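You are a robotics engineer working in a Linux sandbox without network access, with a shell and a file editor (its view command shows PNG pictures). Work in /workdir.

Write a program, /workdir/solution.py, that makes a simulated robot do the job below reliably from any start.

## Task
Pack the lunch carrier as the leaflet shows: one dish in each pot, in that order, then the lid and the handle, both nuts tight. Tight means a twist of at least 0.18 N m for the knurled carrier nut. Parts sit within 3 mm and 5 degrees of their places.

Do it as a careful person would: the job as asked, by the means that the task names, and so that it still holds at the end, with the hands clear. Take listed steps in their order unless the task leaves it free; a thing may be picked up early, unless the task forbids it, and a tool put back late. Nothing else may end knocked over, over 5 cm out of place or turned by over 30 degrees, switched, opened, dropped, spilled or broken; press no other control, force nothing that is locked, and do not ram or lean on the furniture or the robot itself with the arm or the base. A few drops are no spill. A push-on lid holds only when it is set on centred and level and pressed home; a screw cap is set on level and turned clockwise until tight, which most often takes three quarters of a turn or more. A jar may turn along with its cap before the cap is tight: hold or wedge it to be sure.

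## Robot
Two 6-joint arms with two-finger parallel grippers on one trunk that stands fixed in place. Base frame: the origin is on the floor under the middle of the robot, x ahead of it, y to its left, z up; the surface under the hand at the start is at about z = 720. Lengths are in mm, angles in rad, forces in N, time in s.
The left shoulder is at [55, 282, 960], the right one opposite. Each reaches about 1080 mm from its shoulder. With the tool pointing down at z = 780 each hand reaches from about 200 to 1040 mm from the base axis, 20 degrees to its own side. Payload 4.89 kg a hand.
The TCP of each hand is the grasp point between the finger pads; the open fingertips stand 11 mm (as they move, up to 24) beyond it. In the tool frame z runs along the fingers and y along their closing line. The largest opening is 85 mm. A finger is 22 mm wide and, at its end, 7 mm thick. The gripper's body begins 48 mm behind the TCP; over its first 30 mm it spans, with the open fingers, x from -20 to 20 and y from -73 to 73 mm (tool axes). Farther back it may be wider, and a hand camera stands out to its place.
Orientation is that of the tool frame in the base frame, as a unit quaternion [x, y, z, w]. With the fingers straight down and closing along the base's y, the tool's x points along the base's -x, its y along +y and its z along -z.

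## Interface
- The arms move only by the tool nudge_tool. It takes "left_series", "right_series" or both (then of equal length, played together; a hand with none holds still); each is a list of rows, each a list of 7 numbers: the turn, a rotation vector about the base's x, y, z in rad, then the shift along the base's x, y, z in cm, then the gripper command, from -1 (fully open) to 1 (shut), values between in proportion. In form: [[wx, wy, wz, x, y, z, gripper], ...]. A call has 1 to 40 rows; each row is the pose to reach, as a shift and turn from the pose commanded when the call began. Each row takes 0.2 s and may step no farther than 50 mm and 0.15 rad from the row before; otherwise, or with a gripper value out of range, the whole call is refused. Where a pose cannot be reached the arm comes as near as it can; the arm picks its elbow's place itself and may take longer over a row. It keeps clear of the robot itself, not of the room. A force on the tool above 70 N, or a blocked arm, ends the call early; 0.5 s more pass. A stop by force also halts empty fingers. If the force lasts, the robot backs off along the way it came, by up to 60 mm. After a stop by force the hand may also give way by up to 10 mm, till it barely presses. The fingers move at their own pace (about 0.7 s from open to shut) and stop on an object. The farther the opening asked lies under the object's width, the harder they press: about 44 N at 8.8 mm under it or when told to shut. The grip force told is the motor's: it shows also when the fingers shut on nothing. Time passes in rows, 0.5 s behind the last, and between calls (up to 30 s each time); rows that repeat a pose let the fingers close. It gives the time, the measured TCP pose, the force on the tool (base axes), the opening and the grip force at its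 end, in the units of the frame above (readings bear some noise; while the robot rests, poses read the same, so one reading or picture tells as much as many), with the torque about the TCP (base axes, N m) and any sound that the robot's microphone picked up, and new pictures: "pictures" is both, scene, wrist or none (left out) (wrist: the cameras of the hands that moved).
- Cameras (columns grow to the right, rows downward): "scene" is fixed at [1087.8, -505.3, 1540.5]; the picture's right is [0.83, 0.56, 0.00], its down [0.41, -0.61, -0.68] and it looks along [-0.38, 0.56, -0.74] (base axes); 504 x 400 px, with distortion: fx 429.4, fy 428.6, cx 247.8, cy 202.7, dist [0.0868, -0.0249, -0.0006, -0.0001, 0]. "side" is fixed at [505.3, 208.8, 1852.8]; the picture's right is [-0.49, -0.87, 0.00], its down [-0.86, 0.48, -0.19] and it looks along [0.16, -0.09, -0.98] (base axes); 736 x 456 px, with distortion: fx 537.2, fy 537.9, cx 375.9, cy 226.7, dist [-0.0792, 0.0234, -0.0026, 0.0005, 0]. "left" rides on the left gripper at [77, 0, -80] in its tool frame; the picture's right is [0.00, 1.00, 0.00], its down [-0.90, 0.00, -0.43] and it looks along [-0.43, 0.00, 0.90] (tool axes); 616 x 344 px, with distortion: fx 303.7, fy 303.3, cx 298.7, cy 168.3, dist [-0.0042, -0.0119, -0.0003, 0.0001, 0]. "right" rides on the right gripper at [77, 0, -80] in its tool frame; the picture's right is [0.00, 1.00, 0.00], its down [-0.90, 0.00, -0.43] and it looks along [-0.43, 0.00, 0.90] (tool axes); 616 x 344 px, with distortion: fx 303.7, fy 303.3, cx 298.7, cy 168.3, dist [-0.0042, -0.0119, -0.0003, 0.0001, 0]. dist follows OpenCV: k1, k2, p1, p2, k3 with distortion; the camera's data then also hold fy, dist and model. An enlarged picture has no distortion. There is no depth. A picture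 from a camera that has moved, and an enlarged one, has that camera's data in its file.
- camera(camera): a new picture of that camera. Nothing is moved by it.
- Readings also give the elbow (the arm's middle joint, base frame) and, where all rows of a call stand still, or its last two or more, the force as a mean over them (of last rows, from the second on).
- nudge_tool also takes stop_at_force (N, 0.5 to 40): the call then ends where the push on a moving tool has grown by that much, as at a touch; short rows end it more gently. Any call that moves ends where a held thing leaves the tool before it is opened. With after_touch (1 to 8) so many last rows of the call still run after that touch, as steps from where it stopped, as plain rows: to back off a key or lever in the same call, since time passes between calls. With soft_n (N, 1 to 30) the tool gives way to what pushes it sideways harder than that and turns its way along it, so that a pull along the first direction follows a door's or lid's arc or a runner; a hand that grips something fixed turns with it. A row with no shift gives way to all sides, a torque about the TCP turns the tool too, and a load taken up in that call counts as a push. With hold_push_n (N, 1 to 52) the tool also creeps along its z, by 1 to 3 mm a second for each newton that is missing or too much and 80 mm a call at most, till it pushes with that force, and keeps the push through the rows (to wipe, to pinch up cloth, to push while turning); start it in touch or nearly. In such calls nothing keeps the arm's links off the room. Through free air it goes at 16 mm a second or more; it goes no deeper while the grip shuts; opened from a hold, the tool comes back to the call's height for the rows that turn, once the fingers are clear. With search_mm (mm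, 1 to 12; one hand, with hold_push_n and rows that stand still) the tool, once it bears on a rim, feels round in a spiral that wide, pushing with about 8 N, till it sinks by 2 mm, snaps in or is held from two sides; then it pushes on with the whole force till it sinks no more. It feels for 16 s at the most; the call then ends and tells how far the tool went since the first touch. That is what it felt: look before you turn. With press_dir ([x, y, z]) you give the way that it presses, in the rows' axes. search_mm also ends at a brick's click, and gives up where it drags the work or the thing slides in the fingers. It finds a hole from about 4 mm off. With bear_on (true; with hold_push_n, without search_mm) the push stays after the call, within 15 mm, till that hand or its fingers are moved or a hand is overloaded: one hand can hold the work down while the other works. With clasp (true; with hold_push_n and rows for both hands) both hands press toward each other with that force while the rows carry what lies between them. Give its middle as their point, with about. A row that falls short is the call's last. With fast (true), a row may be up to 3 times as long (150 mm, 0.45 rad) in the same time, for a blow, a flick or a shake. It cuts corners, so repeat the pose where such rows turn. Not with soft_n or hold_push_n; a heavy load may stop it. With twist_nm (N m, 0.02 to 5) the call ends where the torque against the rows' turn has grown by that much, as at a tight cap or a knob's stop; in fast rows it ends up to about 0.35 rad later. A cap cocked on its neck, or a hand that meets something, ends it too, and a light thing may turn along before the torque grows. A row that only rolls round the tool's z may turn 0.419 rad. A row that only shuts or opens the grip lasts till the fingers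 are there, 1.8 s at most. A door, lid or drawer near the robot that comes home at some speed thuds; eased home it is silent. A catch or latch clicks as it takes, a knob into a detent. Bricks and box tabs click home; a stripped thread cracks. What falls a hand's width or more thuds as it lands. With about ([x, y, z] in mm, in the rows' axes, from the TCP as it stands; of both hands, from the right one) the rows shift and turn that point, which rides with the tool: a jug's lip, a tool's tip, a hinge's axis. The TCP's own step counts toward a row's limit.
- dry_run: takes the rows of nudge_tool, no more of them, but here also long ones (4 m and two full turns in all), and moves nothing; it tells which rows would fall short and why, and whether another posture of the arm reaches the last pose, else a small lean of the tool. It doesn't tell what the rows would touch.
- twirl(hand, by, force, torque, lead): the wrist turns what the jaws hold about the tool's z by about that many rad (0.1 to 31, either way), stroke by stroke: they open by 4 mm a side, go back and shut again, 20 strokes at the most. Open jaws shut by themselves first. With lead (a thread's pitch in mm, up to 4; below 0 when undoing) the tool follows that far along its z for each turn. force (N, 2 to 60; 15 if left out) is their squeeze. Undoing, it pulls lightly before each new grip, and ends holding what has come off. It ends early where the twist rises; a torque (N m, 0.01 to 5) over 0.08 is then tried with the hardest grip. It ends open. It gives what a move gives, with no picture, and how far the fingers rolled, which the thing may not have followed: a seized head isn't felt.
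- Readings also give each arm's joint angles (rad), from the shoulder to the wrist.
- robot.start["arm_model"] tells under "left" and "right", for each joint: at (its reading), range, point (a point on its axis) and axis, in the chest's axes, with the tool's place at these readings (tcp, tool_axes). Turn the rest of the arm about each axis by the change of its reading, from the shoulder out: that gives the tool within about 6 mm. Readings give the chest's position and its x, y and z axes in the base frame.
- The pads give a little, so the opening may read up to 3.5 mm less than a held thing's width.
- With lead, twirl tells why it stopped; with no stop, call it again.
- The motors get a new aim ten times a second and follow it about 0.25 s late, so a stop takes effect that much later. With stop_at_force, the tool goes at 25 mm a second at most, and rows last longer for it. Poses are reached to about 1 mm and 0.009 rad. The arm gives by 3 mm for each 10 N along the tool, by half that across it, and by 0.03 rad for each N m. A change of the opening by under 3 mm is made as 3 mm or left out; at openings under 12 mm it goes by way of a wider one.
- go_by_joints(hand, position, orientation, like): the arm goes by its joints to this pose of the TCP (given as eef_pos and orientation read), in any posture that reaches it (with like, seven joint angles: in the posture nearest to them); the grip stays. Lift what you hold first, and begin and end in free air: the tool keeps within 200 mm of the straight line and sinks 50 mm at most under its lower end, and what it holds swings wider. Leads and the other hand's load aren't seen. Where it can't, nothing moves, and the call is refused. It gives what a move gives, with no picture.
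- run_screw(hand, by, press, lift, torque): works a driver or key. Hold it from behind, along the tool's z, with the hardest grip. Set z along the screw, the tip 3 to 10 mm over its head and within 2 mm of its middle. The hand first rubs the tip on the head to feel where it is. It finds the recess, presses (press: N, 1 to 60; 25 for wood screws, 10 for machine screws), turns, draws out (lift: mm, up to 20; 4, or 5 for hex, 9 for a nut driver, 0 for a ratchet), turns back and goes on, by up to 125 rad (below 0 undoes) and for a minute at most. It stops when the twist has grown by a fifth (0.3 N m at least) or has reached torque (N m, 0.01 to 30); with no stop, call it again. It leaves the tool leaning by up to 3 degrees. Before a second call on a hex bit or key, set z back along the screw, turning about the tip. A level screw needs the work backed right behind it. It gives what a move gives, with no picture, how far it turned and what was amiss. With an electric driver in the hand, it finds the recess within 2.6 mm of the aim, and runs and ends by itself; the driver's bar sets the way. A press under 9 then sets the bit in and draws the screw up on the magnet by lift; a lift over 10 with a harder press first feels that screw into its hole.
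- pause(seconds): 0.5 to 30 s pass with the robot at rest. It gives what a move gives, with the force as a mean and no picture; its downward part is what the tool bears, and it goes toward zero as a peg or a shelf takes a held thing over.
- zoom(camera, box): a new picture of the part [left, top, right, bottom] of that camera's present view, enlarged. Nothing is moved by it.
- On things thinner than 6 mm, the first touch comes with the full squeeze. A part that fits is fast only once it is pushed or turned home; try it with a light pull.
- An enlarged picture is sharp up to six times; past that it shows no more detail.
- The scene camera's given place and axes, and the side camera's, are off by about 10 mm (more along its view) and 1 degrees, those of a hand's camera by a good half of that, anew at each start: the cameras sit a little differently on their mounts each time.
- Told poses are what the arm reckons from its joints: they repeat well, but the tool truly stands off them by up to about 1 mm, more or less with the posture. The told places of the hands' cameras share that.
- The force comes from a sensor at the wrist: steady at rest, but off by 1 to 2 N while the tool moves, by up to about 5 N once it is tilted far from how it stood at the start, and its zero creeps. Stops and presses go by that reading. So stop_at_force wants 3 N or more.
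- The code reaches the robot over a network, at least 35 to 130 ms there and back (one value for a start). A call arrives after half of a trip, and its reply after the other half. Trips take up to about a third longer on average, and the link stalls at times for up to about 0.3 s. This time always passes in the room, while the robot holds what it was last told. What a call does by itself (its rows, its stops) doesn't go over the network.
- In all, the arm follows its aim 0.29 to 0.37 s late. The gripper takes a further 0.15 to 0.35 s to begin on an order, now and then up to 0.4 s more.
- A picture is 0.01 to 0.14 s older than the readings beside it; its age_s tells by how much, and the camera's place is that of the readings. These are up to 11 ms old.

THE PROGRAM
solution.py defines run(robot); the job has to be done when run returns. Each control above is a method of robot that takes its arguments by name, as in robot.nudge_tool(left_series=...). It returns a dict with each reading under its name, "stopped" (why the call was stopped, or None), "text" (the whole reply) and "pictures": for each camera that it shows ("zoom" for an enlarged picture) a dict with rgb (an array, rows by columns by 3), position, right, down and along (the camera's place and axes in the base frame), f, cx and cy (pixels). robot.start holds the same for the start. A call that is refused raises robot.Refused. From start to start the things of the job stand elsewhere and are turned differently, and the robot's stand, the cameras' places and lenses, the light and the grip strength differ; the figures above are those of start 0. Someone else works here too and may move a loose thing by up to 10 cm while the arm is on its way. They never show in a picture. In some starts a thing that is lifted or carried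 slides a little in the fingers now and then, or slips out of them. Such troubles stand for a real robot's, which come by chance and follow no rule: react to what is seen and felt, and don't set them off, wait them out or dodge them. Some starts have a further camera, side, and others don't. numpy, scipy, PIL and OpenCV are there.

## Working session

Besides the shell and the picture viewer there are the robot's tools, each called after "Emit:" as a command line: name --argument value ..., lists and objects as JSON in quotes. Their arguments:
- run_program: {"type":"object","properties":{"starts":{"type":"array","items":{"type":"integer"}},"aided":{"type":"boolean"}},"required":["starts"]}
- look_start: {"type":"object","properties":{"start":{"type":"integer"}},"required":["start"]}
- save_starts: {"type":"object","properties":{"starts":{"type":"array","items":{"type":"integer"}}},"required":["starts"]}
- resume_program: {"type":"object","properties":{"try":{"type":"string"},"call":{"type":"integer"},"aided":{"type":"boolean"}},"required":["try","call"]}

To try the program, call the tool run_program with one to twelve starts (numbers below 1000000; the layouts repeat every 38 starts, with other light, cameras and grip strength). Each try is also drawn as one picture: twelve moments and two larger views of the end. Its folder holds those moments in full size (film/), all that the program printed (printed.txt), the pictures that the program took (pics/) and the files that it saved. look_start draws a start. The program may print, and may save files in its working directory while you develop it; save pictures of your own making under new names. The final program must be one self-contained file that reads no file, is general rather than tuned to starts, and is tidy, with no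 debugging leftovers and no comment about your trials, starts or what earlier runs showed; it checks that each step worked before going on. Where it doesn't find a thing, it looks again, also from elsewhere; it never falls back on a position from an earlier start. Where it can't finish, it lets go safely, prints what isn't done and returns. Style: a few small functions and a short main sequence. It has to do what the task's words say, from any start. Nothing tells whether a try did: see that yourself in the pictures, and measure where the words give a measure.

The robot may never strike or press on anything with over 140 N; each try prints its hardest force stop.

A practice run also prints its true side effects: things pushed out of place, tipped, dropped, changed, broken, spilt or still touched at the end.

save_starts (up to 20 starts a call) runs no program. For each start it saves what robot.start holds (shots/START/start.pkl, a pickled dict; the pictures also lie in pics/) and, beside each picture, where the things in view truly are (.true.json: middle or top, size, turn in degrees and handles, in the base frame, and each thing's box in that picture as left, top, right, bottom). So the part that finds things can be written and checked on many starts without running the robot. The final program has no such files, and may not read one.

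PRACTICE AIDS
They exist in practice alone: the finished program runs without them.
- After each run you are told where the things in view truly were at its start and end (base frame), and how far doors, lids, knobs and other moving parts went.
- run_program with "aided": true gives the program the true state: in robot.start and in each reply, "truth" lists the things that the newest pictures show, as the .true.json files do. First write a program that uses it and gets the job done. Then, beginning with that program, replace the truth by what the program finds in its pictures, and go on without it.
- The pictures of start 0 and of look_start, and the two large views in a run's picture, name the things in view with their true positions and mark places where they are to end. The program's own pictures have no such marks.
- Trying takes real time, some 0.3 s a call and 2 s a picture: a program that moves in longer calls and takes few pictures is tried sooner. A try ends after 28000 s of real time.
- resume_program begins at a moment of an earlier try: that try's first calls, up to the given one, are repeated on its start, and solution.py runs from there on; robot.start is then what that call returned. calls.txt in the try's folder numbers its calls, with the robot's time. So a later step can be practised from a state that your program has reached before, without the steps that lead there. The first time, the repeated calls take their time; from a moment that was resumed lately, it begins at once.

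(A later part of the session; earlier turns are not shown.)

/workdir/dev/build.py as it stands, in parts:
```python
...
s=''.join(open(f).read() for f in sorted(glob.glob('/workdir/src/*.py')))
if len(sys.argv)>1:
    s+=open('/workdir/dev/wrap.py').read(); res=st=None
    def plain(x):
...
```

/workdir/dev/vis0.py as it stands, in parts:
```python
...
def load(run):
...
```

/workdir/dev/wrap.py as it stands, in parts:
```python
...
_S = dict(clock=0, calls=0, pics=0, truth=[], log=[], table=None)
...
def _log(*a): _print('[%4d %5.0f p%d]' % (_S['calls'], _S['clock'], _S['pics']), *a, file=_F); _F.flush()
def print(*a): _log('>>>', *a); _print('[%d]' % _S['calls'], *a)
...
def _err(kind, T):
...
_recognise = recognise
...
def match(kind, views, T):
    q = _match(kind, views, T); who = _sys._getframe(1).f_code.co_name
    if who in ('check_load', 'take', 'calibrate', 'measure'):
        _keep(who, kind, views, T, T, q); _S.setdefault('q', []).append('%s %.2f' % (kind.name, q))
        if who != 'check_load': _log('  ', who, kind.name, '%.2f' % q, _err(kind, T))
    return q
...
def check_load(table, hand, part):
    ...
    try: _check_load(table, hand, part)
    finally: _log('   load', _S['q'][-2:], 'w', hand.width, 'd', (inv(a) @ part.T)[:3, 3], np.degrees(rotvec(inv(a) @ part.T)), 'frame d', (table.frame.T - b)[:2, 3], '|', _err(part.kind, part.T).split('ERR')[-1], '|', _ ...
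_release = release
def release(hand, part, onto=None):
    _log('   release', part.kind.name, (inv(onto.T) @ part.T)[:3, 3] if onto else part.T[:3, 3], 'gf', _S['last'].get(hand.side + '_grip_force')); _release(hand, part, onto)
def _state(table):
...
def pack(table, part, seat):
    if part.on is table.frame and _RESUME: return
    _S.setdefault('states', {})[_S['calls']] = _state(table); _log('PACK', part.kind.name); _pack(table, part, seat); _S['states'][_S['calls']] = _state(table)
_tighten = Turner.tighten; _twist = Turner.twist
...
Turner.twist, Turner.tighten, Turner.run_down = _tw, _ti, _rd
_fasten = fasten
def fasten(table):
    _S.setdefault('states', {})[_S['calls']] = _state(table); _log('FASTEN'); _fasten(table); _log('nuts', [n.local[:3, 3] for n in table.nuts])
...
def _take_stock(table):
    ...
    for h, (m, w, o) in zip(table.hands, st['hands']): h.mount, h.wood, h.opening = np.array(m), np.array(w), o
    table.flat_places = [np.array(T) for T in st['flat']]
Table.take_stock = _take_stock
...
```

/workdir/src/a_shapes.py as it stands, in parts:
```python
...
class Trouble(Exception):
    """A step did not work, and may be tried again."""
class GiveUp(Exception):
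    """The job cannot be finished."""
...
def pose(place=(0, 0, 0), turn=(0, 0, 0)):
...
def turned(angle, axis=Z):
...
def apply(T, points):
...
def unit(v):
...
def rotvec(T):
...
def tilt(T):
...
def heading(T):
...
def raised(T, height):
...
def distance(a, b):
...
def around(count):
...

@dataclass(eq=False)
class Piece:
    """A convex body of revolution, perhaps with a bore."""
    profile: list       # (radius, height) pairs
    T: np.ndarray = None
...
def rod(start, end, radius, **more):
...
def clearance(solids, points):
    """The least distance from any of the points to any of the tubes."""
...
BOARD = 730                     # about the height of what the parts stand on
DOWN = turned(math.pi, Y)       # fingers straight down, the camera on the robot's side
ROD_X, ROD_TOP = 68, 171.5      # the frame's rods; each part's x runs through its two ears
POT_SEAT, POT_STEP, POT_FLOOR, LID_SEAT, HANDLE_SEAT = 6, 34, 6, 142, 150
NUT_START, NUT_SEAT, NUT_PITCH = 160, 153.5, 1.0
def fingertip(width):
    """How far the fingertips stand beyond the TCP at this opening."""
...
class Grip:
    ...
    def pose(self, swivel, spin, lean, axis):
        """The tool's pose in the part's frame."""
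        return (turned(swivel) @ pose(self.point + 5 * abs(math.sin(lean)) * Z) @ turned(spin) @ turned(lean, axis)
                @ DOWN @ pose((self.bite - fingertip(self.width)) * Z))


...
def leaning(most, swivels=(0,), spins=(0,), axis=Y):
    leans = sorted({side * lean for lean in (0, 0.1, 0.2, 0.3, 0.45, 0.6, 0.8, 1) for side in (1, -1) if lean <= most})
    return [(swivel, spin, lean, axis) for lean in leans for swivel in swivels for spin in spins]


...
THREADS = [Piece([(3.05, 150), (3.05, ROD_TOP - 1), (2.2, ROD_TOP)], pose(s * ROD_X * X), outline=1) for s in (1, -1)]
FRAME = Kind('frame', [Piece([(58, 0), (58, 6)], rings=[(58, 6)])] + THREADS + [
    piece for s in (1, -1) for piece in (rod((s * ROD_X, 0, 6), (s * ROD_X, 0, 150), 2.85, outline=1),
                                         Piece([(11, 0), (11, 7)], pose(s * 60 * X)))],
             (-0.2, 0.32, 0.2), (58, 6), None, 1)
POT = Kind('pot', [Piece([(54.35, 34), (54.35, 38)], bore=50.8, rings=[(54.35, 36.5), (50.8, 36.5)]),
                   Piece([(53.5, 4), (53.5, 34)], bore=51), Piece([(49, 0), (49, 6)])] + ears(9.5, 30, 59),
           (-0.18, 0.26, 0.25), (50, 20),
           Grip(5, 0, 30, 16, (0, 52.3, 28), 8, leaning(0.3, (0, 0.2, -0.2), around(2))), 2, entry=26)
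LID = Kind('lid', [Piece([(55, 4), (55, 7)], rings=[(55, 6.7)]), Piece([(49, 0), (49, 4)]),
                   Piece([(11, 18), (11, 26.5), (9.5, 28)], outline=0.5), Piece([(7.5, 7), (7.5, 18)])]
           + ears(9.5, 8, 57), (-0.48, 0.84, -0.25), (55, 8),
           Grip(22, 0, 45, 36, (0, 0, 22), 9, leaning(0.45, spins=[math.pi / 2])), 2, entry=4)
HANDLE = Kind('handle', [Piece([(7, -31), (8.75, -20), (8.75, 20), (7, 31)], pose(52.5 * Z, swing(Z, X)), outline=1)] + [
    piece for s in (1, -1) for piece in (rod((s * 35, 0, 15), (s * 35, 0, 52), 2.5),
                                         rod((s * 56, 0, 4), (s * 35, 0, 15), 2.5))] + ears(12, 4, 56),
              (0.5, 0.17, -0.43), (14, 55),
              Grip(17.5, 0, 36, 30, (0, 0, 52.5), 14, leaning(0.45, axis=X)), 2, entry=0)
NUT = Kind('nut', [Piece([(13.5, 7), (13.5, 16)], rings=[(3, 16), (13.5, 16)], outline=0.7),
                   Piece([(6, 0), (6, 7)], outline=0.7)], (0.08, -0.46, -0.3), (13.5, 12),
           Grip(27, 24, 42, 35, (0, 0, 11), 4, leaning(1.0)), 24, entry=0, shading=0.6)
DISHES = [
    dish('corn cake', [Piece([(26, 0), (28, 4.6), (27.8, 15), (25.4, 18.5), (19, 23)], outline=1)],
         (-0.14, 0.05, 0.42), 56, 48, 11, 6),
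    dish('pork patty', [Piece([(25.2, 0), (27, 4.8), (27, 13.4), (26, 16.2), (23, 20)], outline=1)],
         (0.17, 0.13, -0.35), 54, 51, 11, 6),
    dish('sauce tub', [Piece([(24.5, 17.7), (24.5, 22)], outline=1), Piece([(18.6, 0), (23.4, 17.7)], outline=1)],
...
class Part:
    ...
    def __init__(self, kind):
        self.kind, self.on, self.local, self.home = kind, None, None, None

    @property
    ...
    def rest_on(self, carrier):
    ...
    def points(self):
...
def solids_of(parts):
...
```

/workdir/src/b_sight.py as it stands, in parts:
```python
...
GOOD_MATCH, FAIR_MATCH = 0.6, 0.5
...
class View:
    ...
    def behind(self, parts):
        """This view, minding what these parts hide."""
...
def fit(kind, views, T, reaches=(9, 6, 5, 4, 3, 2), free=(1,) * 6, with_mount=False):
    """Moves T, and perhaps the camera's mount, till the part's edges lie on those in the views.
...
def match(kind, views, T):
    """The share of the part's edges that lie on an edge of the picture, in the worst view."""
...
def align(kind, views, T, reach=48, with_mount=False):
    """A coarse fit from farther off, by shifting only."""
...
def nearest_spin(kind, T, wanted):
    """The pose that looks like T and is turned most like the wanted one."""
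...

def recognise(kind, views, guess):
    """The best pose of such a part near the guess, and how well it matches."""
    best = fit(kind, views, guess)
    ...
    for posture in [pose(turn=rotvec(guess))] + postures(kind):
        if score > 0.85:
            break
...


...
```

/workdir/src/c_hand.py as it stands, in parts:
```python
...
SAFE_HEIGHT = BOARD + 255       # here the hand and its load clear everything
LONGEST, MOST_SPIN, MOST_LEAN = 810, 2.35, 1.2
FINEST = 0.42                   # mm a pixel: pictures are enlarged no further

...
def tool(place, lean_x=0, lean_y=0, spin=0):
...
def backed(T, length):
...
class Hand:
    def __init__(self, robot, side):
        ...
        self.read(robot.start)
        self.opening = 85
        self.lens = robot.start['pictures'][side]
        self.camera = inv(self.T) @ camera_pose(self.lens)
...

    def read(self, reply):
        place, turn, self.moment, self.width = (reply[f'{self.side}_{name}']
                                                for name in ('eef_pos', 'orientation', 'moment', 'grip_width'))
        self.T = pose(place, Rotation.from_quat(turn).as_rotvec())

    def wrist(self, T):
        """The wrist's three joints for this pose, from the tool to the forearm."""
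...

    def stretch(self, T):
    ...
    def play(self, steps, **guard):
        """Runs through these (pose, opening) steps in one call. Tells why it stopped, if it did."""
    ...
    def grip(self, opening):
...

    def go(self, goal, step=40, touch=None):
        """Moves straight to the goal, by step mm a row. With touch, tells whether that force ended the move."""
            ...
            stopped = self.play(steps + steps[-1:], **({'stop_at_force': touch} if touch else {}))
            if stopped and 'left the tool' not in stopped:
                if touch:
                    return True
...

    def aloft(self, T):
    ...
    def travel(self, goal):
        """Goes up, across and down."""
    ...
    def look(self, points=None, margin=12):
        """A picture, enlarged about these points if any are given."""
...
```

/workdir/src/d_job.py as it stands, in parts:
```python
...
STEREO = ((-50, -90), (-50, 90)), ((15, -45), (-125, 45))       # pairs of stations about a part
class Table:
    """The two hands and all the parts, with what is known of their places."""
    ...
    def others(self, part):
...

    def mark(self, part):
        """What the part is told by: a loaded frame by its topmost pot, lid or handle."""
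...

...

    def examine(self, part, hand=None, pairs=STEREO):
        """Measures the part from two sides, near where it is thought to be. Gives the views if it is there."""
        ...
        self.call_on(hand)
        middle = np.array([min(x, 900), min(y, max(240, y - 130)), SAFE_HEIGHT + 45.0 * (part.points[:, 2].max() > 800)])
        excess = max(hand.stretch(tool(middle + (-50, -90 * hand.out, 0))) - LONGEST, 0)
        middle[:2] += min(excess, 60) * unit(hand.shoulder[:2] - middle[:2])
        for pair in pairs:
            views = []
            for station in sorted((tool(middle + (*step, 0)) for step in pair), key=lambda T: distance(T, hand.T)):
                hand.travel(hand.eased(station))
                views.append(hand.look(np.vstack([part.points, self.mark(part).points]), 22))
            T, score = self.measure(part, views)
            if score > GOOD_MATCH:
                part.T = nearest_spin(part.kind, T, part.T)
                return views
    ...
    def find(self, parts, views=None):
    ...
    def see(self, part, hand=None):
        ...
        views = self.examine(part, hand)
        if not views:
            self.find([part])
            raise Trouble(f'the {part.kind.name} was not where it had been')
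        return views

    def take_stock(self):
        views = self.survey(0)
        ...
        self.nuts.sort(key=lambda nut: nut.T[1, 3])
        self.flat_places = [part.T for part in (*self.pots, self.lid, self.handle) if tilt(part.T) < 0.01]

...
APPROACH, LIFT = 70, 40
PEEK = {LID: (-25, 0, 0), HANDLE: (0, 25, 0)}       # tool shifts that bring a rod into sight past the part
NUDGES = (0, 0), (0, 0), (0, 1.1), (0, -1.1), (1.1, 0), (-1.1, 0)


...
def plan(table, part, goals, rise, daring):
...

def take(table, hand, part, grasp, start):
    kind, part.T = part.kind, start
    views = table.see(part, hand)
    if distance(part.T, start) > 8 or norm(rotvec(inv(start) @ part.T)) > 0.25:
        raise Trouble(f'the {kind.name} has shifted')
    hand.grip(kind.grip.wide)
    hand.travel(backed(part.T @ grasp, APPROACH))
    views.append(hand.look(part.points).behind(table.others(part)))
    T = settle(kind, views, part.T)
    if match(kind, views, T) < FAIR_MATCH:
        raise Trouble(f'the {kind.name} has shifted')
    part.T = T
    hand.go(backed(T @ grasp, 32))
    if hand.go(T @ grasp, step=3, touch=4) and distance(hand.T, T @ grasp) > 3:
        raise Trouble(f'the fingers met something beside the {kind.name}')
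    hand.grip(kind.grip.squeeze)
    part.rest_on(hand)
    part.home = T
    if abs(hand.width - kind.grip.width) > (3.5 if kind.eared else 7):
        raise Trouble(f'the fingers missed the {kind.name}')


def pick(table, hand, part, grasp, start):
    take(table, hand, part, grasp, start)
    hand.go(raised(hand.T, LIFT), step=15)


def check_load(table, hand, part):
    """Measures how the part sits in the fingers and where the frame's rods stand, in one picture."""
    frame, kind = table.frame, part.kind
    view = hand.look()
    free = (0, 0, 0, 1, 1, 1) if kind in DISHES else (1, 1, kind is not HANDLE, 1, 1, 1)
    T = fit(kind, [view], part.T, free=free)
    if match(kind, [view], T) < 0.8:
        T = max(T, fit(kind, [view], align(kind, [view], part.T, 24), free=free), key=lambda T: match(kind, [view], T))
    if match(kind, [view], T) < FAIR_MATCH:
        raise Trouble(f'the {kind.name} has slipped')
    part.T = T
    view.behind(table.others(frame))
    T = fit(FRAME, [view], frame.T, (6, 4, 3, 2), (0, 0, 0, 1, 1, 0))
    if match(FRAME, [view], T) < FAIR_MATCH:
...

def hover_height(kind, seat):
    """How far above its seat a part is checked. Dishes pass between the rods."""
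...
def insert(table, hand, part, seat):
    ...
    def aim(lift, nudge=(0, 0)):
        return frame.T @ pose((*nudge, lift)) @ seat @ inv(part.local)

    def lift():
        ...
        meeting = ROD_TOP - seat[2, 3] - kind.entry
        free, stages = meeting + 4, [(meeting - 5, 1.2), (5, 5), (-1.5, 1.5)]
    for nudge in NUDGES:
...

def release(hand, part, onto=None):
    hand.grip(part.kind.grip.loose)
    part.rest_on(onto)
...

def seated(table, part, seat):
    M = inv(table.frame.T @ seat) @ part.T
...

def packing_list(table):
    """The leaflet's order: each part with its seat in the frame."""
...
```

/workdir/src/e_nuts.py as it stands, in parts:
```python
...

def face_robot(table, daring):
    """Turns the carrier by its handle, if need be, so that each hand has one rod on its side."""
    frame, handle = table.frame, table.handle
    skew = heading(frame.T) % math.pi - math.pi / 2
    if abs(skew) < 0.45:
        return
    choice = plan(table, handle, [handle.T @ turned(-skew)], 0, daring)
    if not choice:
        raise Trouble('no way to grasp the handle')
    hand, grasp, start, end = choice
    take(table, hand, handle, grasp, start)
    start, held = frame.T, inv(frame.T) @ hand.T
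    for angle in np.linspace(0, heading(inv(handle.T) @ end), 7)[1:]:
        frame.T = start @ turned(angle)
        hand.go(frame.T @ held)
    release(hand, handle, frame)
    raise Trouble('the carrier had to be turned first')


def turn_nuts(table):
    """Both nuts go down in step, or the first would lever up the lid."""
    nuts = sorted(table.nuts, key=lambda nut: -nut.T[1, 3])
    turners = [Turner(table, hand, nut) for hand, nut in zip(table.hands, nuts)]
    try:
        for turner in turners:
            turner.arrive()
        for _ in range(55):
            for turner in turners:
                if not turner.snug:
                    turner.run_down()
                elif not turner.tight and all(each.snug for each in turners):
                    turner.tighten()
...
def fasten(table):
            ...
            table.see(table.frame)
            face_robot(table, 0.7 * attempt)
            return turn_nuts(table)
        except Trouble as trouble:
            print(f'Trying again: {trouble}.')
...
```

```bash
cd /workdir && cat > dev/sub.py <<'EOF'
def sub(p,*pairs):
    p='/workdir/'+p; s=open(p).read()
    for a,b in pairs:
        assert s.count(a)==1,(p,a,s.count(a)); s=s.replace(a,b)
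    open(p,'w').write(s)
def redo(p,start,end,new):
    p='/workdir/'+p; s=open(p).read(); assert s.count(start)==1,(start,s.count(start)); i=s.index(start); j=s.index(end,i+1) if end else len(s)
    open(p,'w').write(s[:i]+new+s[j:])
EOF
PYTHONPATH=dev python - <<'EOF'
from sub import *
A,B,C,D,E,F=['src/'+n for n in('a_shapes.py','b_sight.py','c_hand.py','d_job.py','e_nuts.py','f_main.py')]
redo(A,"        return (turned(swivel) @ pose(self.point","\n\n@dataclass(eq=False)\nclass Kind",
'''        rise = 5 * abs(math.sin(lean))      # keeps the corner of a leaning finger off the table
        return (turned(swivel) @ pose(self.point + (rise if abs(lean) < 2 else -2 - rise) * Z) @ turned(spin)
                @ turned(lean, axis) @ DOWN @ pose((self.bite - fingertip(self.width)) * Z))
''')
sub(A,("leans = sorted({side * lean for lean in (0, 0.1, 0.2, 0.3, 0.45, 0.6, 0.8, 1) for side in (1, -1) if lean <= most})",
"sizes = 0, 0.1, 0.2, 0.3, 0.45, 0.6, 0.8, 1, 1.3, 1.6, 1.9, 2.2\n    leans = sorted({side * lean for lean in sizes for side in (1, -1) if lean <= most})"),
("Grip(27, 24, 42, 35, (0, 0, 11), 4, leaning(1.0))","Grip(27, 24, 42, 35, (0, 0, 11.5), 4, leaning(2.2))"),
("        self.kind, self.on, self.local, self.home = kind, None, None, None\n","        self.kind, self.on, self.local = kind, None, None\n        self.home = self.seat = None        # where it was picked up, and its place in the frame\n"),
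)
redo(C,"    def read(self, reply):","    def wrist",'''    def read(self, reply):
        place, turn, self.moment, self.width, self.force = (
            reply[f'{self.side}_{name}'] for name in ('eef_pos', 'orientation', 'moment', 'grip_width', 'grip_force'))
        self.T = pose(place, Rotation.from_quat(turn).as_rotvec())

''')
sub(C,("        self.opening = 85\n","        self.opening, self.load = 85, None\n"),
('''    def go(self, goal''','''    def pinch(self, opening):
        """Closes on something soft in small steps, just till it is held."""
        self.play([(self.T, opening + more) for more in (10.5, 7, 3.5, 0, 0, 0)])
        while self.force < GENTLE and self.opening > opening - 5:
            self.play([(self.T, self.opening - 3.5)] * 3)

    def holds(self, kind):
        if kind in DISHES:
            return self.force > GENTLE / 4
        return self.force > GENTLE and abs(self.width - kind.grip.width) < 3

    def go(self, goal'''),
("FINEST = 0.42 ","GENTLE = 1.7                    # N: holds a dish, and is far from denting it\nFINEST = 0.42 "),
("            if stopped and 'left the tool' not in stopped:\n","            if self.load and not self.holds(self.load.kind):\n                raise Trouble(f'the {self.load.kind.name} slipped out of the fingers')\n            if stopped and 'left the tool' not in stopped:\n"))

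redo(D,"    def mark(self, part):","    def examine",'''    def stack(self, part):
        """The parts that are on this one's rods."""
        return [other for other in self.parts if other.on is part and other.kind.entry is not None]

    def mark(self, part):
        """What the part is told by: a loaded frame by its topmost pot, lid or handle."""
        return max((other for other in self.stack(part) if other.kind.eared),
                   key=lambda other: other.local[2, 3], default=part)

    def fit_carrier(self, views, T, free):
        """Fits the frame together with its stack, which has some play and so counts for less."""
        stack = self.stack(self.frame)
        carrier = replace(FRAME, pieces=FRAME.pieces + [replace(piece, T=part.local @ piece.T, weight=0.3)
                                                        for part in stack for piece in part.kind.pieces])
        for view in views:
            view.behind([other for other in self.others(self.frame) if other not in stack])
        T = fit(carrier, views, T, free=free)
        return T, match(carrier, views, T)

    def measure(self, part, views):
        """The part's pose in these views, and how well it matches."""
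        mark, guess = self.mark(part), part.T
        T, score = recognise(mark.kind, [view.behind(self.others(mark)) for view in views], mark.T)
        if mark is part:
            return T, score
        T = pose((*T[:2, 3], guess[2, 3]), heading(nearest_spin(FRAME, T, guess)) * Z)
        return max((self.fit_carrier(views, start, (0, 0, 1, 1, 1, 1))
                    for start in (guess, T, T @ turned(0.05), T @ turned(-0.05))), key=lambda result: result[1])

''')
sub(D,('''        middle = np.array([min(x, 900), min(y, max(240, y - 130)), SAFE_HEIGHT + 45.0 * (part.points[:, 2].max() > 800)])
        excess = max(hand.stretch(tool(middle + (-50, -90 * hand.out, 0))) - LONGEST, 0)
''','''        tall = part.points[:, 2].max() > 800        # then the hand leans, or its fingers would hide the top
        middle = np.array([min(x, 900) + 25 * tall, min(y, max(240, y - 130)), SAFE_HEIGHT + 75.0 * tall])
        excess = max(hand.stretch(tool(middle + (-50, -90 * hand.out, 0), 0, -0.25 * tall)) - LONGEST, 0)
'''),
("            for station in sorted((tool(middle + (*step, 0)) for step in pair), key=lambda T: distance(T, hand.T)):\n",
"            stations = [tool(middle + (*step, 0), 0, -0.25 * tall) for step in pair]\n            for station in sorted(stations, key=lambda T: distance(T, hand.T)):\n"),
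('''        if not views:
            self.find([part])
''','''        if not views:
            if part.seat is not None:
                part.on, part.local = None, self.frame.T @ part.seat
            if part.seat is None or not self.examine(part, pairs=STEREO[:1]):
                self.find([part])
'''),
("NUDGES = (0, 0), (0, 0), (0, 1.1), (0, -1.1), (1.1, 0), (-1.1, 0)\n","NUDGES = (0, 0), (1.1, 0), (-1.1, 0), (0, 1.1), (0, -1.1), (2.2, 0), (-2.2, 0)      # along the tool's x and y\n"))

redo(D,"def take(table","def hover_height",'''def take(table, hand, part, grasp, start):
    kind, part.T = part.kind, start
    views = table.see(part, hand)
    if distance(part.T, start) > 8 or norm(rotvec(inv(start) @ part.T)) > 0.25:
        raise Trouble(f'the {kind.name} has shifted')
    hand.grip(kind.grip.wide)
    hand.travel(backed(part.T @ grasp, APPROACH))
    views.append(hand.look(part.points).behind(table.others(part)))
    T, score = recognise(kind, views, part.T, 0.7)
    T = nearest_spin(kind, T, part.T)
    if score < FAIR_MATCH or distance(T, part.T) > 8 or norm(rotvec(inv(T) @ part.T)) > 0.25:
        raise Trouble(f'the {kind.name} has shifted')
    part.T = part.home = T
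    hand.go(backed(T @ grasp, 32))
    if hand.go(T @ grasp, step=3, touch=4) and distance(hand.T, T @ grasp) > 3:
        raise Trouble(f'the fingers met something beside the {kind.name}')
    (hand.pinch if kind in DISHES else hand.grip)(kind.grip.squeeze)
    if not hand.holds(kind):
        raise Trouble(f'the fingers missed the {kind.name}')
    part.rest_on(hand)
    hand.load = part


def pick(table, hand, part, grasp, start):
    take(table, hand, part, grasp, start)
    hand.go(raised(hand.T, LIFT), step=10)


def held_pose(part, view):
    """How the part sits in the fingers."""
    kind, eye = part.kind, view.eye[:3, 3]
    free = 1, 1, kind in (POT, LID), 1, 1, 1
    T = max((fit(kind, [view], start, free=free) for start in (part.T, align(kind, [view], part.T, 24))),
            key=lambda T: match(kind, [view], T))
    if match(kind, [view], T) < FAIR_MATCH:
        raise Trouble(f'the {kind.name} has slipped')
    if kind in DISHES:      # a squeezed dish looks smaller, so only its bearing is trusted
        return pose(eye + unit(apply(T, kind.middle) - eye) * norm(part.middle - eye) - part.middle) @ part.T
    return T


def check_load(table, hand, part):
    """Measures how the part sits in the fingers and where the frame's rods stand, in one picture."""
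    view = hand.look()
    part.T = held_pose(part, view)
    T, score = table.fit_carrier([view], table.frame.T, (0, 0, 1, 1, 1, 0))
    if score < FAIR_MATCH:
        raise Trouble('the frame has shifted')
    table.frame.T = T
    view.behind(table.others(table.frame))
    table.frame.T = fit(replace(FRAME, pieces=THREADS), [view], T, (4, 3, 2, 2), (0, 0, 0, 1, 1, 0))


''')
sub(B,("def recognise(kind, views, guess):","def recognise(kind, views, guess, enough=0.85):"),("        if score > 0.85:","        if score > enough:"))
sub(D,('''        return frame.T @ pose((*nudge, lift)) @ seat @ inv(part.local)
''','''        return raised(frame.T @ seat @ inv(part.local), lift) @ pose((*nudge, 0))
'''),
("[(meeting - 5, 1.2), (5, 5), (-1.5, 1.5)]","[(meeting - 5, 0.7), (5, 5), (-1.5, 1.5)]"),
("        free, stages = meeting + 4,","        free, stages = meeting + 3.5,"))
redo(D,"def release(","def seated",'''def release(hand, onto=None):
    part, hand.load = hand.load, None
    hand.grip(part.kind.grip.loose)
    part.rest_on(onto)
    hand.go(raised(hand.T, 35), step=12)
    hand.go(hand.aloft(hand.T))
    hand.grip(85)


def let_go(table):
    """Puts back what a hand still holds, and raises the hands."""
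    for hand in table.hands:
        part = hand.load
        if part and hand.holds(part.kind):
            set_down(hand, part, part.home)
            release(hand)
        elif part:
            part.on, part.local, hand.load = None, pose((*part.T[:2, 3], BOARD), rotvec(part.home)), None
        if hand.T[2, 3] < SAFE_HEIGHT - 5:
            hand.grip(max(hand.opening, min(hand.width + 8, 85)))
            hand.go(backed(hand.T, 25), step=10)
            hand.go(hand.aloft(hand.T))
        hand.grip(85)


''')
redo(D,"def seated","def packing_list",'''def seated(table, part, slack):
    """A dish has room in its pot, and is allowed this much slack."""
    M = inv(table.frame.T @ part.seat) @ part.T
    if part.kind in DISHES:
        return norm(M[:2, 3]) < slack and abs(M[2, 3]) < 5 and tilt(M) < 0.25
    return norm(M[:2, 3]) < 3 and abs(M[2, 3]) < 3 and tilt(M) < 0.14


def resting(kind, place, lean, bearing):
    T = turned(bearing) @ turned(lean, Y)
    return pose(place - apply(T, kind.points)[:, 2].min() * Z) @ T


def restage(table, part, daring):
    """Stands the part in a better place: upright or, if it is a nut that lies far over, on its rim."""
    kind, solids = part.kind, solids_of(table.others(part))
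    places = [place for place in table.flat_places if clearance(solids, place + kind.points) > 20]
    places.sort(key=lambda place: max(hand.stretch(tool(place)) for hand in table.hands))
    choice = plan(table, part, [pose(place) for place in places[:3]], LIFT, daring)
    if not choice and kind is NUT:
        choice = plan(table, part, [resting(kind, place, 0.85, a) for place in places[:2] for a in around(6)], LIFT, daring)
    if not choice:
        raise Trouble(f'no way to grasp the {kind.name}')
    hand, grasp, start, end = choice
    pick(table, hand, part, grasp, start)
    set_down(hand, part, end)
    release(hand)
    return hand


def carry(table, part, daring):
    """Brings the part to its seat, or restages it if no grasp serves both ends."""
    choice = plan(table, part, [table.frame.T @ part.seat], hover_height(part.kind, part.seat), daring)
    if not choice:
        return restage(table, part, daring)
    hand, grasp, start, end = choice
    seat = inv(table.frame.T) @ end
    table.see(table.frame, hand)
    pick(table, hand, part, grasp, start)
    insert(table, hand, part, seat)
    release(hand, table.frame)
    part.local = seat
    return hand


def pack(table, part, seat):
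    """Works at the part till it is seen in its seat."""
    part.seat, hand, troubles = seat, None, 0
    for attempt in range(12):
        try:
            if attempt:
                let_go(table)
                table.see(table.frame, hand)
                table.see(part, hand)
            if seated(table, part, 2.5 if attempt < 3 else 25):
                part.rest_on(table.frame)
                part.local = nearest_spin(part.kind, seat, part.local)
                return
            hand = carry(table, part, 0.7 * troubles)
        except Trouble as trouble:
            print(f'Trying again: {trouble}.')
            hand, troubles = None, troubles + 1
    raise GiveUp(f'the {part.kind.name} could not be put in its place')


''')
sub(D,("self.flat_places = [part.T for part","self.flat_places = [part.T[:3, 3] for part"))
redo(D,"def packing_list",None,'''def stacking_list(table):
    """The leaflet's order: each part with its seat in the frame."""
    for level, (pot, food) in enumerate(zip(table.pots, table.dishes)):
        yield pot, pose((POT_SEAT + level * POT_STEP) * Z)
        yield food, pose((POT_SEAT + level * POT_STEP + POT_FLOOR) * Z)
    yield table.lid, pose(LID_SEAT * Z)
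    yield table.handle, pose(HANDLE_SEAT * Z)
''')
redo(E,"def face_robot","def turn_nuts",'''def face_robot(table, daring):
    """Turns the carrier by its handle, if need be, so that each hand has one rod on its side."""
    frame, handle = table.frame, table.handle
    skew = heading(frame.T) % math.pi - math.pi / 2
    if abs(skew) < 0.45:
        return
    choice = plan(table, handle, [handle.T @ turned(-skew)], 0, daring)
    if not choice:
        raise Trouble('no way to grasp the handle')
    hand, grasp, start, end = choice
    take(table, hand, handle, grasp, start)
    start, held = frame.T, inv(frame.T) @ hand.T
    try:
        for angle in np.linspace(0, heading(inv(handle.T) @ end), 13)[1:]:
            frame.T = start @ turned(angle)
            hand.go(frame.T @ held, step=3)
    finally:
        release(hand, frame)
        handle.local = nearest_spin(HANDLE, handle.seat, handle.local)
    table.see(frame)


def start_nuts(table):
    """Sets a nut on each rod."""
    left = math.copysign(1, table.frame.T[1, 0])
    for nut, side in zip(table.nuts, (-left, left)):
        if nut.on is not table.frame:
            pack(table, nut, pose((side * ROD_X, 0, NUT_START)))


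''')
sub(E,("            face_robot(table, 0.7 * attempt)\n","            face_robot(table, 0.7 * attempt)\n            start_nuts(table)\n"))
sub(F,("packing_list","stacking_list"))
sub('dev/wrap.py',("def recognise(kind, views, guess):\n    t0 = _time.process_time(); T, score = _recognise(kind, views, guess)","def recognise(kind, views, guess, *a):\n    t0 = _time.process_time(); T, score = _recognise(kind, views, guess, *a)"),
("if who in ('check_load', 'take', 'calibrate', 'measure'):","if who in ('held_pose', 'fit_carrier', 'calibrate', 'measure'):"),
("if who != 'check_load': _log","if who in ('calibrate', 'measure'): _log"),
("'w', hand.width, 'd'","'w', hand.width, hand.force, 'd'"),
("def release(hand, part, onto=None):\n    _log","def release(hand, onto=None):\n    part = hand.load; _log"),("_release(hand, part, onto)","_release(hand, onto)"),
("    if part.on is table.frame and _RESUME: return\n","    if part.on is table.frame and _RESUME: part.seat = seat; return\n"),
("table.flat_places = [np.array(T) for T in st['flat']]","table.flat_places = [np.array(T) if np.ndim(T) == 1 else np.array(T)[:3, 3] for T in st['flat']]"),
("_fasten = fasten\n","""_measure = Table.measure
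def _me(s, part, views):
    T, q = _measure(s, part, views)
    if s.mark(part) is not part: _log('   carrier %.2f' % q, _err(FRAME, T))
    return T, q
Table.measure = _me
_turn_nuts = turn_nuts
def turn_nuts(table):
    _S.setdefault('states', {})[_S['calls']] = _state(table); _log('TURN'); _turn_nuts(table)
_fasten = fasten
"""))
EOF
cat dev/t6.py; python dev/build.py dev
```

```text
exec(open('/workdir/dev/lib.py').read())
from truth import start
class R: pass
def true_table(s):
    r=R(); r.start=start(s); tb=Table(r); T=truth(s); used=set()
    for p in tb.parts:
        i,t=next((i,t) for i,t in enumerate(T) if kind_of(t['name']) is p.kind and i not in used); used.add(i)
        p.local=pose(t['centre'])@turned(math.radians(t['yaw']))@turned(math.radians(t['tilt']),X)@pose(-p.kind.middle)
    tb.pots.sort(key=lambda pot: distance(pot.T, tb.frame.T)); tb.nuts.sort(key=lambda nut: nut.T[1, 3])
    tb.flat_places=[p.T for p in (*tb.pots,tb.lid,tb.handle) if tilt(p.T)<.01]
    return tb
if __name__=='__main__':
  for s in map(int,sys.argv[1:]):
    tb=true_table(s); out=[]; t0=time.time()
    for part,seat in packing_list(tb):
        c=plan(tb,part,[tb.frame.T@seat],hover_height(part.kind,seat),0)
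        out.append(part.kind.name[:3]+':'+('%s%.1f/%.1f'%(c[0].side[0],norm(attitude(c[2]@c[1])[:2]),norm(attitude(c[3]@c[1])[:2])) if c else 'NONE'))
        part.T=tb.frame.T@seat
    print(s,*out,'%.0fs'%(time.time()-t0),flush=True)
1348 lines
```

```bash
cd /workdir && PYTHONPATH=dev python - <<'EOF'
from sub import *
A,B,C,D,E,F=['src/'+n for n in('a_shapes.py','b_sight.py','c_hand.py','d_job.py','e_nuts.py','f_main.py')]
sub(D,("            if score > GOOD_MATCH:\n                part.T = nearest","            twins = [other for other in self.others(part) if other.kind is part.kind and distance(other.T, T) < 15]\n            if score > GOOD_MATCH and not twins:\n                part.T = nearest"),
("            hand.grip(max(hand.opening, min(hand.width + 8, 85)))\n","            if hand.force > GENTLE / 4:\n                hand.grip(min(hand.width + 8, 85))\n"),
("meeting + 3.5","meeting + 4"))
sub(E,('''        if nut.on is not table.frame:
            pack(table, nut, pose((side * ROD_X, 0, NUT_START)))
''','''        if nut.on is table.frame:
            table.see(nut)
        if nut.on is not table.frame or norm(nut.local[:2, 3] - (side * ROD_X, 0)) > 4:
            pack(table, nut, pose((side * ROD_X, 0, NUT_START)))
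'''))
sub('dev/t6.py',("tb.flat_places=[p.T for","tb.flat_places=[p.T[:3,3] for"),("in packing_list(tb):","in [*stacking_list(tb),*((n,pose((s*math.copysign(68,tb.frame.T[1,0]),0,160))) for n,s in zip(tb.nuts,(-1,1)))]:"))
EOF
python dev/build.py dev && timeout 300 python dev/t6.py 35 17
```

```text
1352 lines
35 pot:l0.0/0.0 cor:r0.1/0.1 pot:l0.0/0.0 por:r0.1/0.1 pot:l0.3/0.3 sau:r0.2/0.2 pot:l0.3/0.3 fla:r0.3/0.2 lid:l0.1/0.1 han:l0.1/0.1 nut:r0.6/1.0 nut:l0.6/0.6 9s
17 pot:l0.0/0.0 cor:l0.4/0.0 pot:l0.0/0.0 por:r0.1/0.1 pot:l0.1/0.1 sau:r0.1/0.1 pot:l0.3/0.3 fla:r0.0/0.1 lid:l0.1/0.1 han:l0.5/0.4 nut:r0.4/0.4 nut:l0.3/0.3 8s
```

Emit:
run_program --starts '[35,17,19,15]' --aided true

```text
start 35: the program ran to its end; ended at 413 s after 296 calls; force stops 0; side effects: carrier cake broken; picture: runs/019_start35/film.png
truly, at the start (base frame, mm): lunch carrier frame middle [840.0, 45.0, 816.0], turned -89.0 degrees; carrier pot middle [913.0, 266.0, 749.0], turned -114.0 degrees; thick corn cake middle [884.0, -236.0, 744.0], turned 168.0 degrees; carrier pot middle [715.0, 218.0, 749.0], turned -89.0 degrees; pork patty middle [848.0, -372.0, 745.0], turned -143.0 degrees; carrier pot middle [901.0, 463.0, 749.0], turned 142.0 degrees; green sauce tub middle [657.0, -270.0, 741.0], turned -113.0 degrees; carrier pot middle [662.0, 474.0, 749.0], turned 118.0 degrees; little caramel flan middle [762.0, -407.0, 737.0], turned -24.0 degrees; carrier lid middle [718.0, -133.0, 744.0], turned -95.0 degrees; carrier handle middle [685.0, 29.0, 760.0], turned 44.0 degrees; knurled carrier nut middle [951.0, -141.0, 733.0], turned -87.0 degrees; knurled carrier nut middle [872.0, -119.0, 738.0], turned 10.0 degrees; green serving mat middle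 [794.0, -301.0, 732.0], turned -89.0 degrees; lunch board middle [790.0, 44.0, 725.0], turned -89.0 degrees
truly, at the end (base frame, mm): lunch carrier frame middle [840.0, 45.0, 816.0], turned -89.0 degrees; carrier pot middle [913.0, 266.0, 749.0], turned -114.0 degrees; thick corn cake middle [840.0, 45.0, 752.0], turned -144.0 degrees; carrier pot middle [839.0, 45.0, 755.0], turned -90.0 degrees; pork patty middle [848.0, -372.0, 745.0], turned -143.0 degrees; carrier pot middle [901.0, 463.0, 749.0], turned 142.0 degrees; green sauce tub middle [657.0, -270.0, 741.0], turned -113.0 degrees; carrier pot middle [662.0, 474.0, 749.0], turned 118.0 degrees; little caramel flan middle [762.0, -407.0, 737.0], turned -24.0 degrees; carrier lid middle [718.0, -133.0, 744.0], turned -95.0 degrees; carrier handle middle [685.0, 29.0, 760.0], turned 44.0 degrees; knurled carrier nut middle [951.0, -141.0, 733.0], turned -87.0 degrees; knurled carrier nut middle [872.0, -119.0, 738.0], turned 10.0 degrees
[184] Trying again: the corn cake has shifted.
[295] The job is not done: the corn cake is not to be found.
[296] END 413 s

start 17: the program ran to its end; ended at 2510 s after 1494 calls; force stops 0; side effects: none; picture: runs/019_start17/film.png
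truly, at the start (base frame, mm): lunch carrier frame middle [839.0, 30.0, 816.0], turned -2.0 degrees; carrier pot middle [900.0, 189.0, 749.0], turned -94.0 degrees; thick corn cake middle [646.0, -270.0, 738.0], turned 152.0 degrees; carrier pot middle [725.0, 232.0, 749.0], turned 172.0 degrees; pork patty middle [818.0, -390.0, 745.0], turned -62.0 degrees; carrier pot middle [936.0, 426.0, 749.0], turned 83.0 degrees; green sauce tub middle [784.0, -268.0, 745.0], turned -178.0 degrees; carrier pot middle [727.0, 393.0, 749.0], turned -168.0 degrees; little caramel flan middle [681.0, -358.0, 742.0], turned 87.0 degrees; carrier lid middle [735.0, -142.0, 744.0], turned -94.0 degrees; carrier handle middle [732.0, 24.0, 760.0], turned -94.0 degrees; knurled carrier nut middle [992.0, 194.0, 728.0], turned 9.0 degrees; knurled carrier nut middle [949.0, -173.0, 738.0], turned 119.0 degrees; green serving mat middle [796.0, -326.0, 732.0], turned -94.0 degrees; lunch board middle [817.0, 18.0, 725.0], turned -94.0 degrees
truly, at the end (base frame, mm): lunch carrier frame middle [840.0, 28.0, 816.0], turned 88.0 degrees; carrier pot middle [841.0, 29.0, 754.0], turned -92.0 degrees; thick corn cake middle [840.0, 29.0, 751.0], turned -90.0 degrees; carrier pot middle [840.0, 29.0, 788.0], turned -92.0 degrees; pork patty middle [841.0, 28.0, 786.0], turned 54.0 degrees; carrier pot middle [840.0, 29.0, 856.0], turned 88.0 degrees; green sauce tub middle [841.0, 28.0, 820.0], turned -45.0 degrees; carrier pot middle [840.0, 28.0, 822.0], turned -93.0 degrees; little caramel flan middle [841.0, 28.0, 853.0], turned -170.0 degrees; carrier lid middle [840.0, 28.0, 885.0], turned -93.0 degrees; carrier handle middle [840.0, 28.0, 910.0], turned -91.0 degrees; knurled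 carrier nut middle [843.0, 96.0, 891.0], turned 157.0 degrees; knurled carrier nut middle [838.0, -40.0, 891.0], turned 39.0 degrees
[302] Trying again: the sauce tub slipped out of the fingers.
[411] Trying again: the pot does not go home.
[491] Trying again: the pot does not go home.
[570] Trying again: the pot does not go home.
[649] Trying again: the pot does not go home.
[727] Trying again: the pot does not go home.
[1463] tight right 40.0 0.44
[1476] tight left 41.0 0.29
[1486] The carrier is packed, and both nuts are tight.
[1494] END 2510 s

start 19: the program ran to its end; ended at 741 s after 456 calls; force stops 0; side effects: none; picture: runs/019_start19/film.png
truly, at the start (base frame, mm): lunch carrier frame middle [903.0, -16.0, 816.0], turned -89.0 degrees; carrier pot middle [921.0, 159.0, 749.0], turned -89.0 degrees; thick corn cake middle [734.0, -320.0, 741.0], turned -69.0 degrees; carrier pot middle [777.0, 156.0, 749.0], turned -89.0 degrees; pork patty middle [731.0, -438.0, 741.0], turned 35.0 degrees; carrier pot middle [967.0, 384.0, 749.0], turned 47.0 degrees; green sauce tub middle [869.0, -325.0, 745.0], turned -172.0 degrees; carrier pot middle [765.0, 373.0, 749.0], turned -92.0 degrees; little caramel flan middle [875.0, -444.0, 744.0], turned -46.0 degrees; carrier lid middle [784.0, -184.0, 744.0], turned -89.0 degrees; carrier handle middle [768.0, -19.0, 760.0], turned -89.0 degrees; knurled carrier nut middle [935.0, -140.0, 738.0], turned 81.0 degrees; knurled carrier nut middle [931.0, -189.0, 738.0], turned 54.0 degrees; green serving mat middle [860.0, -362.0, 732.0], turned -89.0 degrees; lunch board middle [853.0, -17.0, 725.0], turned -89.0 degrees
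truly, at the end (base frame, mm): lunch carrier frame middle [903.0, -16.0, 816.0], turned -89.0 degrees; carrier pot middle [903.0, -17.0, 755.0], turned -90.0 degrees; thick corn cake middle [919.0, 159.0, 740.0], turned -27.0 degrees; carrier pot middle [777.0, 156.0, 749.0], turned -89.0 degrees; pork patty middle [731.0, -438.0, 741.0], turned 35.0 degrees; carrier pot middle [967.0, 384.0, 749.0], turned 47.0 degrees; green sauce tub middle [869.0, -325.0, 745.0], turned -172.0 degrees; carrier pot middle [765.0, 373.0, 749.0], turned -92.0 degrees; little caramel flan middle [876.0, -444.0, 744.0], turned -46.0 degrees; carrier lid middle [784.0, -184.0, 744.0], turned -89.0 degrees; carrier handle middle [768.0, -19.0, 760.0], turned -89.0 degrees; knurled carrier nut middle [935.0, -140.0, 738.0], turned 81.0 degrees; knurled carrier nut middle [931.0, -189.0, 738.0], turned 54.0 degrees
[455] The job is not done: the corn cake could not be put in its place.
[456] END 740 s

start 15: the program ran to its end; ended at 2063 s after 1245 calls; force stops 0; side effects: none; picture: runs/019_start15/film.png
truly, at the start (base frame, mm): lunch carrier frame middle [850.0, 32.0, 816.0], turned -92.0 degrees; carrier pot middle [878.0, 206.0, 749.0], turned -92.0 degrees; thick corn cake middle [838.0, -267.0, 744.0], turned -92.0 degrees; carrier pot middle [735.0, 212.0, 749.0], turned -92.0 degrees; pork patty middle [799.0, -371.0, 745.0], turned 56.0 degrees; carrier pot middle [910.0, 390.0, 749.0], turned 70.0 degrees; green sauce tub middle [661.0, -281.0, 741.0], turned 102.0 degrees; carrier pot middle [684.0, 405.0, 749.0], turned 77.0 degrees; little caramel flan middle [707.0, -380.0, 744.0], turned 104.0 degrees; carrier lid middle [721.0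, -128.0, 744.0], turned -92.0 degrees; carrier handle middle [715.0, 38.0, 760.0], turned -92.0 degrees; knurled carrier nut middle [947.0, -144.0, 732.0], turned -81.0 degrees; knurled carrier nut middle [878.0, -109.0, 738.0], turned -142.0 degrees; green serving mat middle [786.0, -310.0, 732.0], turned -92.0 degrees; lunch board middle [800.0, 34.0, 725.0], turned -92.0 degrees
truly, at the end (base frame, mm): lunch carrier frame middle [852.0, 33.0, 816.0], turned -92.0 degrees; carrier pot middle [851.0, 32.0, 754.0], turned -92.0 degrees; thick corn cake middle [852.0, 33.0, 751.0], turned -50.0 degrees; carrier pot middle [852.0, 33.0, 788.0], turned -92.0 degrees; pork patty middle [851.0, 34.0, 786.0], turned 99.0 degrees; carrier pot middle [852.0, 33.0, 822.0], turned -92.0 degrees; green sauce tub middle [852.0, 32.0, 820.0], turned -157.0 degrees; carrier pot middle [852.0, 33.0, 856.0], turned -92.0 degrees; little caramel flan middle [850.0, 34.0, 853.0], turned 117.0 degrees; carrier lid middle [851.0, 33.0, 885.0], turned -92.0 degrees; carrier handle middle [851.0, 33.0, 910.0], turned -91.0 degrees; knurled carrier nut middle [849.0, -35.0, 891.0], turned 171.0 degrees; knurled carrier nut middle [854.0, 101.0, 891.0], turned -1.0 degrees
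[623] Trying again: the nut does not go home.
[1209] tight left 41.0 0.33
[1227] tight right 41.0 0.46
[1237] The carrier is packed, and both nuts are tight.
[1245] END 2063 s
```

```bash
cd /workdir
sed -n '/PACK corn/,$p' runs/019_start35/log.txt | cut -c1-230 | head -48
```

```text
[ 137   205 p53] PACK corn cake
[ 137   205 p53] PLAN corn cake 1 ('right', array([-0. , -0.1,  0. ]), array([ 0.07, -0.07,  0.8 ])) 0.9s
[ 142   215 p55]  see pot right match 0.98 [839.6  45.  736. ] yaw 90.4 tilt 0.0 ERR [ 0.6  0.  -0. ] yaw 0.4 tilt 0.0 0.1s
[ 142   215 p55]    carrier 0.91 [840.3  45.1 729.7] yaw -89.4 tilt 0.0 ERR [ 0.3  0.1 -0.5] yaw -0.4 tilt 0.0
[ 146   219 p57]  see corn cake right match 0.97 [ 885.6 -235.2  733.5] yaw 1.5 tilt 0.0 ERR [1.6 0.8 1. ] yaw 0.0 tilt 0.0 0.0s
[ 150   224 p58]  see corn cake right match 0.98 [ 885.5 -235.2  733.4] yaw 2.9 tilt 0.0 ERR [1.5 0.8 0.9] yaw 0.0 tilt 0.0 0.0s
[ 153   231 p58]    stop right stopped in row 6 (right hand): the held thing left the tool; [884.1, -234.4, 758.7] [0.3, -0.1, 0.7] 48.8 []
[ 154   233 p58]    stop right stopped in row 3 (right hand): the held thing left the tool; [883.9, -234.4, 758.8] [0.3, 0.2, -0.1] 45.2 []
[ 159   240 p59]    load ['corn cake 0.62', 'frame 0.89'] w 44.8 1.8 d [0.19 0.12 0.2 ] [ 0. -0. -0.] frame d [0.85 0.04] |  [1.  0.1 0.6] yaw 0.0 tilt -0.6 |  [ 1.1  0.2 -0.5] yaw -0.1 tilt 0.0
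[ 163   248 p59]    release corn cake [-0.31 -0.03 12.63] gf 1.9
[ 171   258 p61]  see pot right match 0.97 [839.5  45.2 736.1] yaw 90.4 tilt 0.0 ERR [0.5 0.2 0.1] yaw 0.4 tilt 0.0 0.1s
[ 171   258 p61]    carrier 0.90 [840.2  45.2 730. ] yaw -89.4 tilt 0.0 ERR [ 0.2  0.2 -0.2] yaw -0.4 tilt 0.0
[ 175   262 p63]  see corn cake right match 0.62 [841.   46.2 740.3] yaw 30.6 tilt 17.3 ERR [ 3.  -1.5 -0.7] yaw 0.0 tilt 17.3 0.6s
[ 175   262 p63] PLAN corn cake 1 None 0.6s
[ 175   262 p63] PLAN corn cake 1 ('left', array([-0.08, -0.14, -0.79]), array([ 0.  , -0.45,  0.  ])) 0.7s
[ 180   273 p65]  see corn cake left match 0.58 [839.8  46.3 740.3] yaw -45.5 tilt 18.5 ERR [ 2.3 -1.4 -0.8] yaw 0.0 tilt 18.5 0.6s
[ 184   278 p67]  see corn cake left match 0.60 [845.5  43.7 737. ] yaw -178.7 tilt 37.6 ERR [-0.3  2.6 -5.9] yaw 0.0 tilt 37.6 0.6s
[ 184   278 p67] >>> Trying again: the corn cake has shifted.
[ 188   282 p69]  see pot left match 0.95 [839.2  44.9 735.3] yaw 90.6 tilt 0.0 ERR [ 0.2 -0.1 -0.7] yaw 0.6 tilt 0.0 0.1s
[ 188   282 p69]    carrier 0.81 [840.   45.1 729.2] yaw -89.0 tilt 0.0 ERR [ 0.   0.1 -1. ] yaw -0.0 tilt 0.0
[ 192   286 p71]  see corn cake left match 0.59 [840.   46.4 740. ] yaw 43.4 tilt 18.0 ERR [ 2.4 -1.2 -1.1] yaw 0.0 tilt 18.0 0.5s
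[ 196   290 p73]  see corn cake left match 0.57 [845.3  43.2 737.2] yaw -174.8 tilt 37.4 ERR [-0.3  2.3 -5.6] yaw 0.0 tilt 37.4 0.6s
[ 200   294 p75]  see corn cake left match 0.60 [839.9  46.6 740.2] yaw 83.3 tilt 18.4 ERR [ 2.3 -1.1 -0.9] yaw 0.0 tilt 18.4 0.6s
[ 215   312 p82]  see corn cake right match 0.18 [ 916.3 -256.2  725.9] yaw 92.9 tilt 25.0 ERR [  81.2 -301.2  -15.7] yaw 0.0 tilt 25.0 0.7s
[ 219   317 p84]  see corn cake right match 0.16 [ 779.7 -184.1  719.6] yaw -145.3 tilt 0.0 ERR [ -60.3 -229.1  -20.9] yaw 0.0 tilt 0.0 0.6s
[ 223   321 p86]  see corn cake right match 0.27 [ 677.5 -204.9  722.5] yaw -120.3 tilt 17.5 ERR [-164.8 -247.4  -18.5] yaw 0.0 tilt 17.5 0.6s
[ 227   325 p88]  see corn cake right match 0.26 [ 669.5 -369.1  715.1] yaw -115.6 tilt 0.0 ERR [-170.5 -414.1  -25.4] yaw 0.0 tilt 0.0 0.6s
[ 231   328 p90]  see corn cake right match 0.28 [ 658.5 -317.   740.6] yaw 134.1 tilt 29.7 ERR [-176.2 -360.1   -1.4] yaw 0.0 tilt 29.7 0.6s
[ 247   349 p97]  see corn cake right match 0.16 [ 910.  -244.2  717.8] yaw 5.6 tilt 0.0 ERR [  70.  -289.2  -22.7] yaw 0.0 tilt 0.0 0.6s
[ 251   354 p99]  see corn cake right match 0.29 [ 675.3 -205.2  725.8] yaw 128.1 tilt 15.6 ERR [-163.8 -247.2  -15.1] yaw 0.0 tilt 15.6 0.6s
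[ 255   359 p101]  see corn cake right match 0.15 [ 832.7 -152.9  791. ] yaw 1.8 tilt 29.8 ERR [  -4.2 -202.6   49. ] yaw 0.0 tilt 29.8 0.7s
[ 259   363 p103]  see corn cake right match 0.35 [ 671.1 -368.8  716.4] yaw 78.8 tilt 29.7 ERR [-163.2 -414.4  -25.6] yaw 0.0 tilt 29.7 0.7s
[ 263   369 p105]  see corn cake right match 0.13 [844.8 -53.6 788.9] yaw 177.3 tilt 0.0 ERR [  4.8 -98.6  48.4] yaw 0.0 tilt 0.0 0.7s
[ 279   392 p112]  see corn cake right match 0.15 [ 927.6 -257.   713.4] yaw -33.2 tilt 0.0 ERR [  87.6 -302.   -27.1] yaw 0.0 tilt 0.0 0.6s
[ 283   396 p114]  see corn cake right match 0.17 [ 904.  -302.3  752.3] yaw 90.7 tilt 32.4 ERR [  70.2 -347.3   10. ] yaw 0.0 tilt 32.4 0.6s
[ 287   400 p116]  see corn cake right match 0.17 [896.4 -84.4 736.7] yaw 16.1 tilt 0.0 ERR [  56.4 -129.4   -3.8] yaw 0.0 tilt 0.0 0.6s
[ 291   405 p118]  see corn cake right match 0.35 [ 671.  -369.6  716.3] yaw 90.9 tilt 30.2 ERR [-163.2 -414.2  -25.8] yaw 0.0 tilt 30.2 0.6s
[ 295   410 p120]  see corn cake right match 0.26 [ 682.2 -199.9  718.4] yaw -27.8 tilt 29.3 ERR [-161.6 -249.1  -23.6] yaw 0.0 tilt 29.3 0.6s
[ 295   410 p120] >>> The job is not done: the corn cake is not to be found.
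[ 296   413 p120] >>> END 413 s
```

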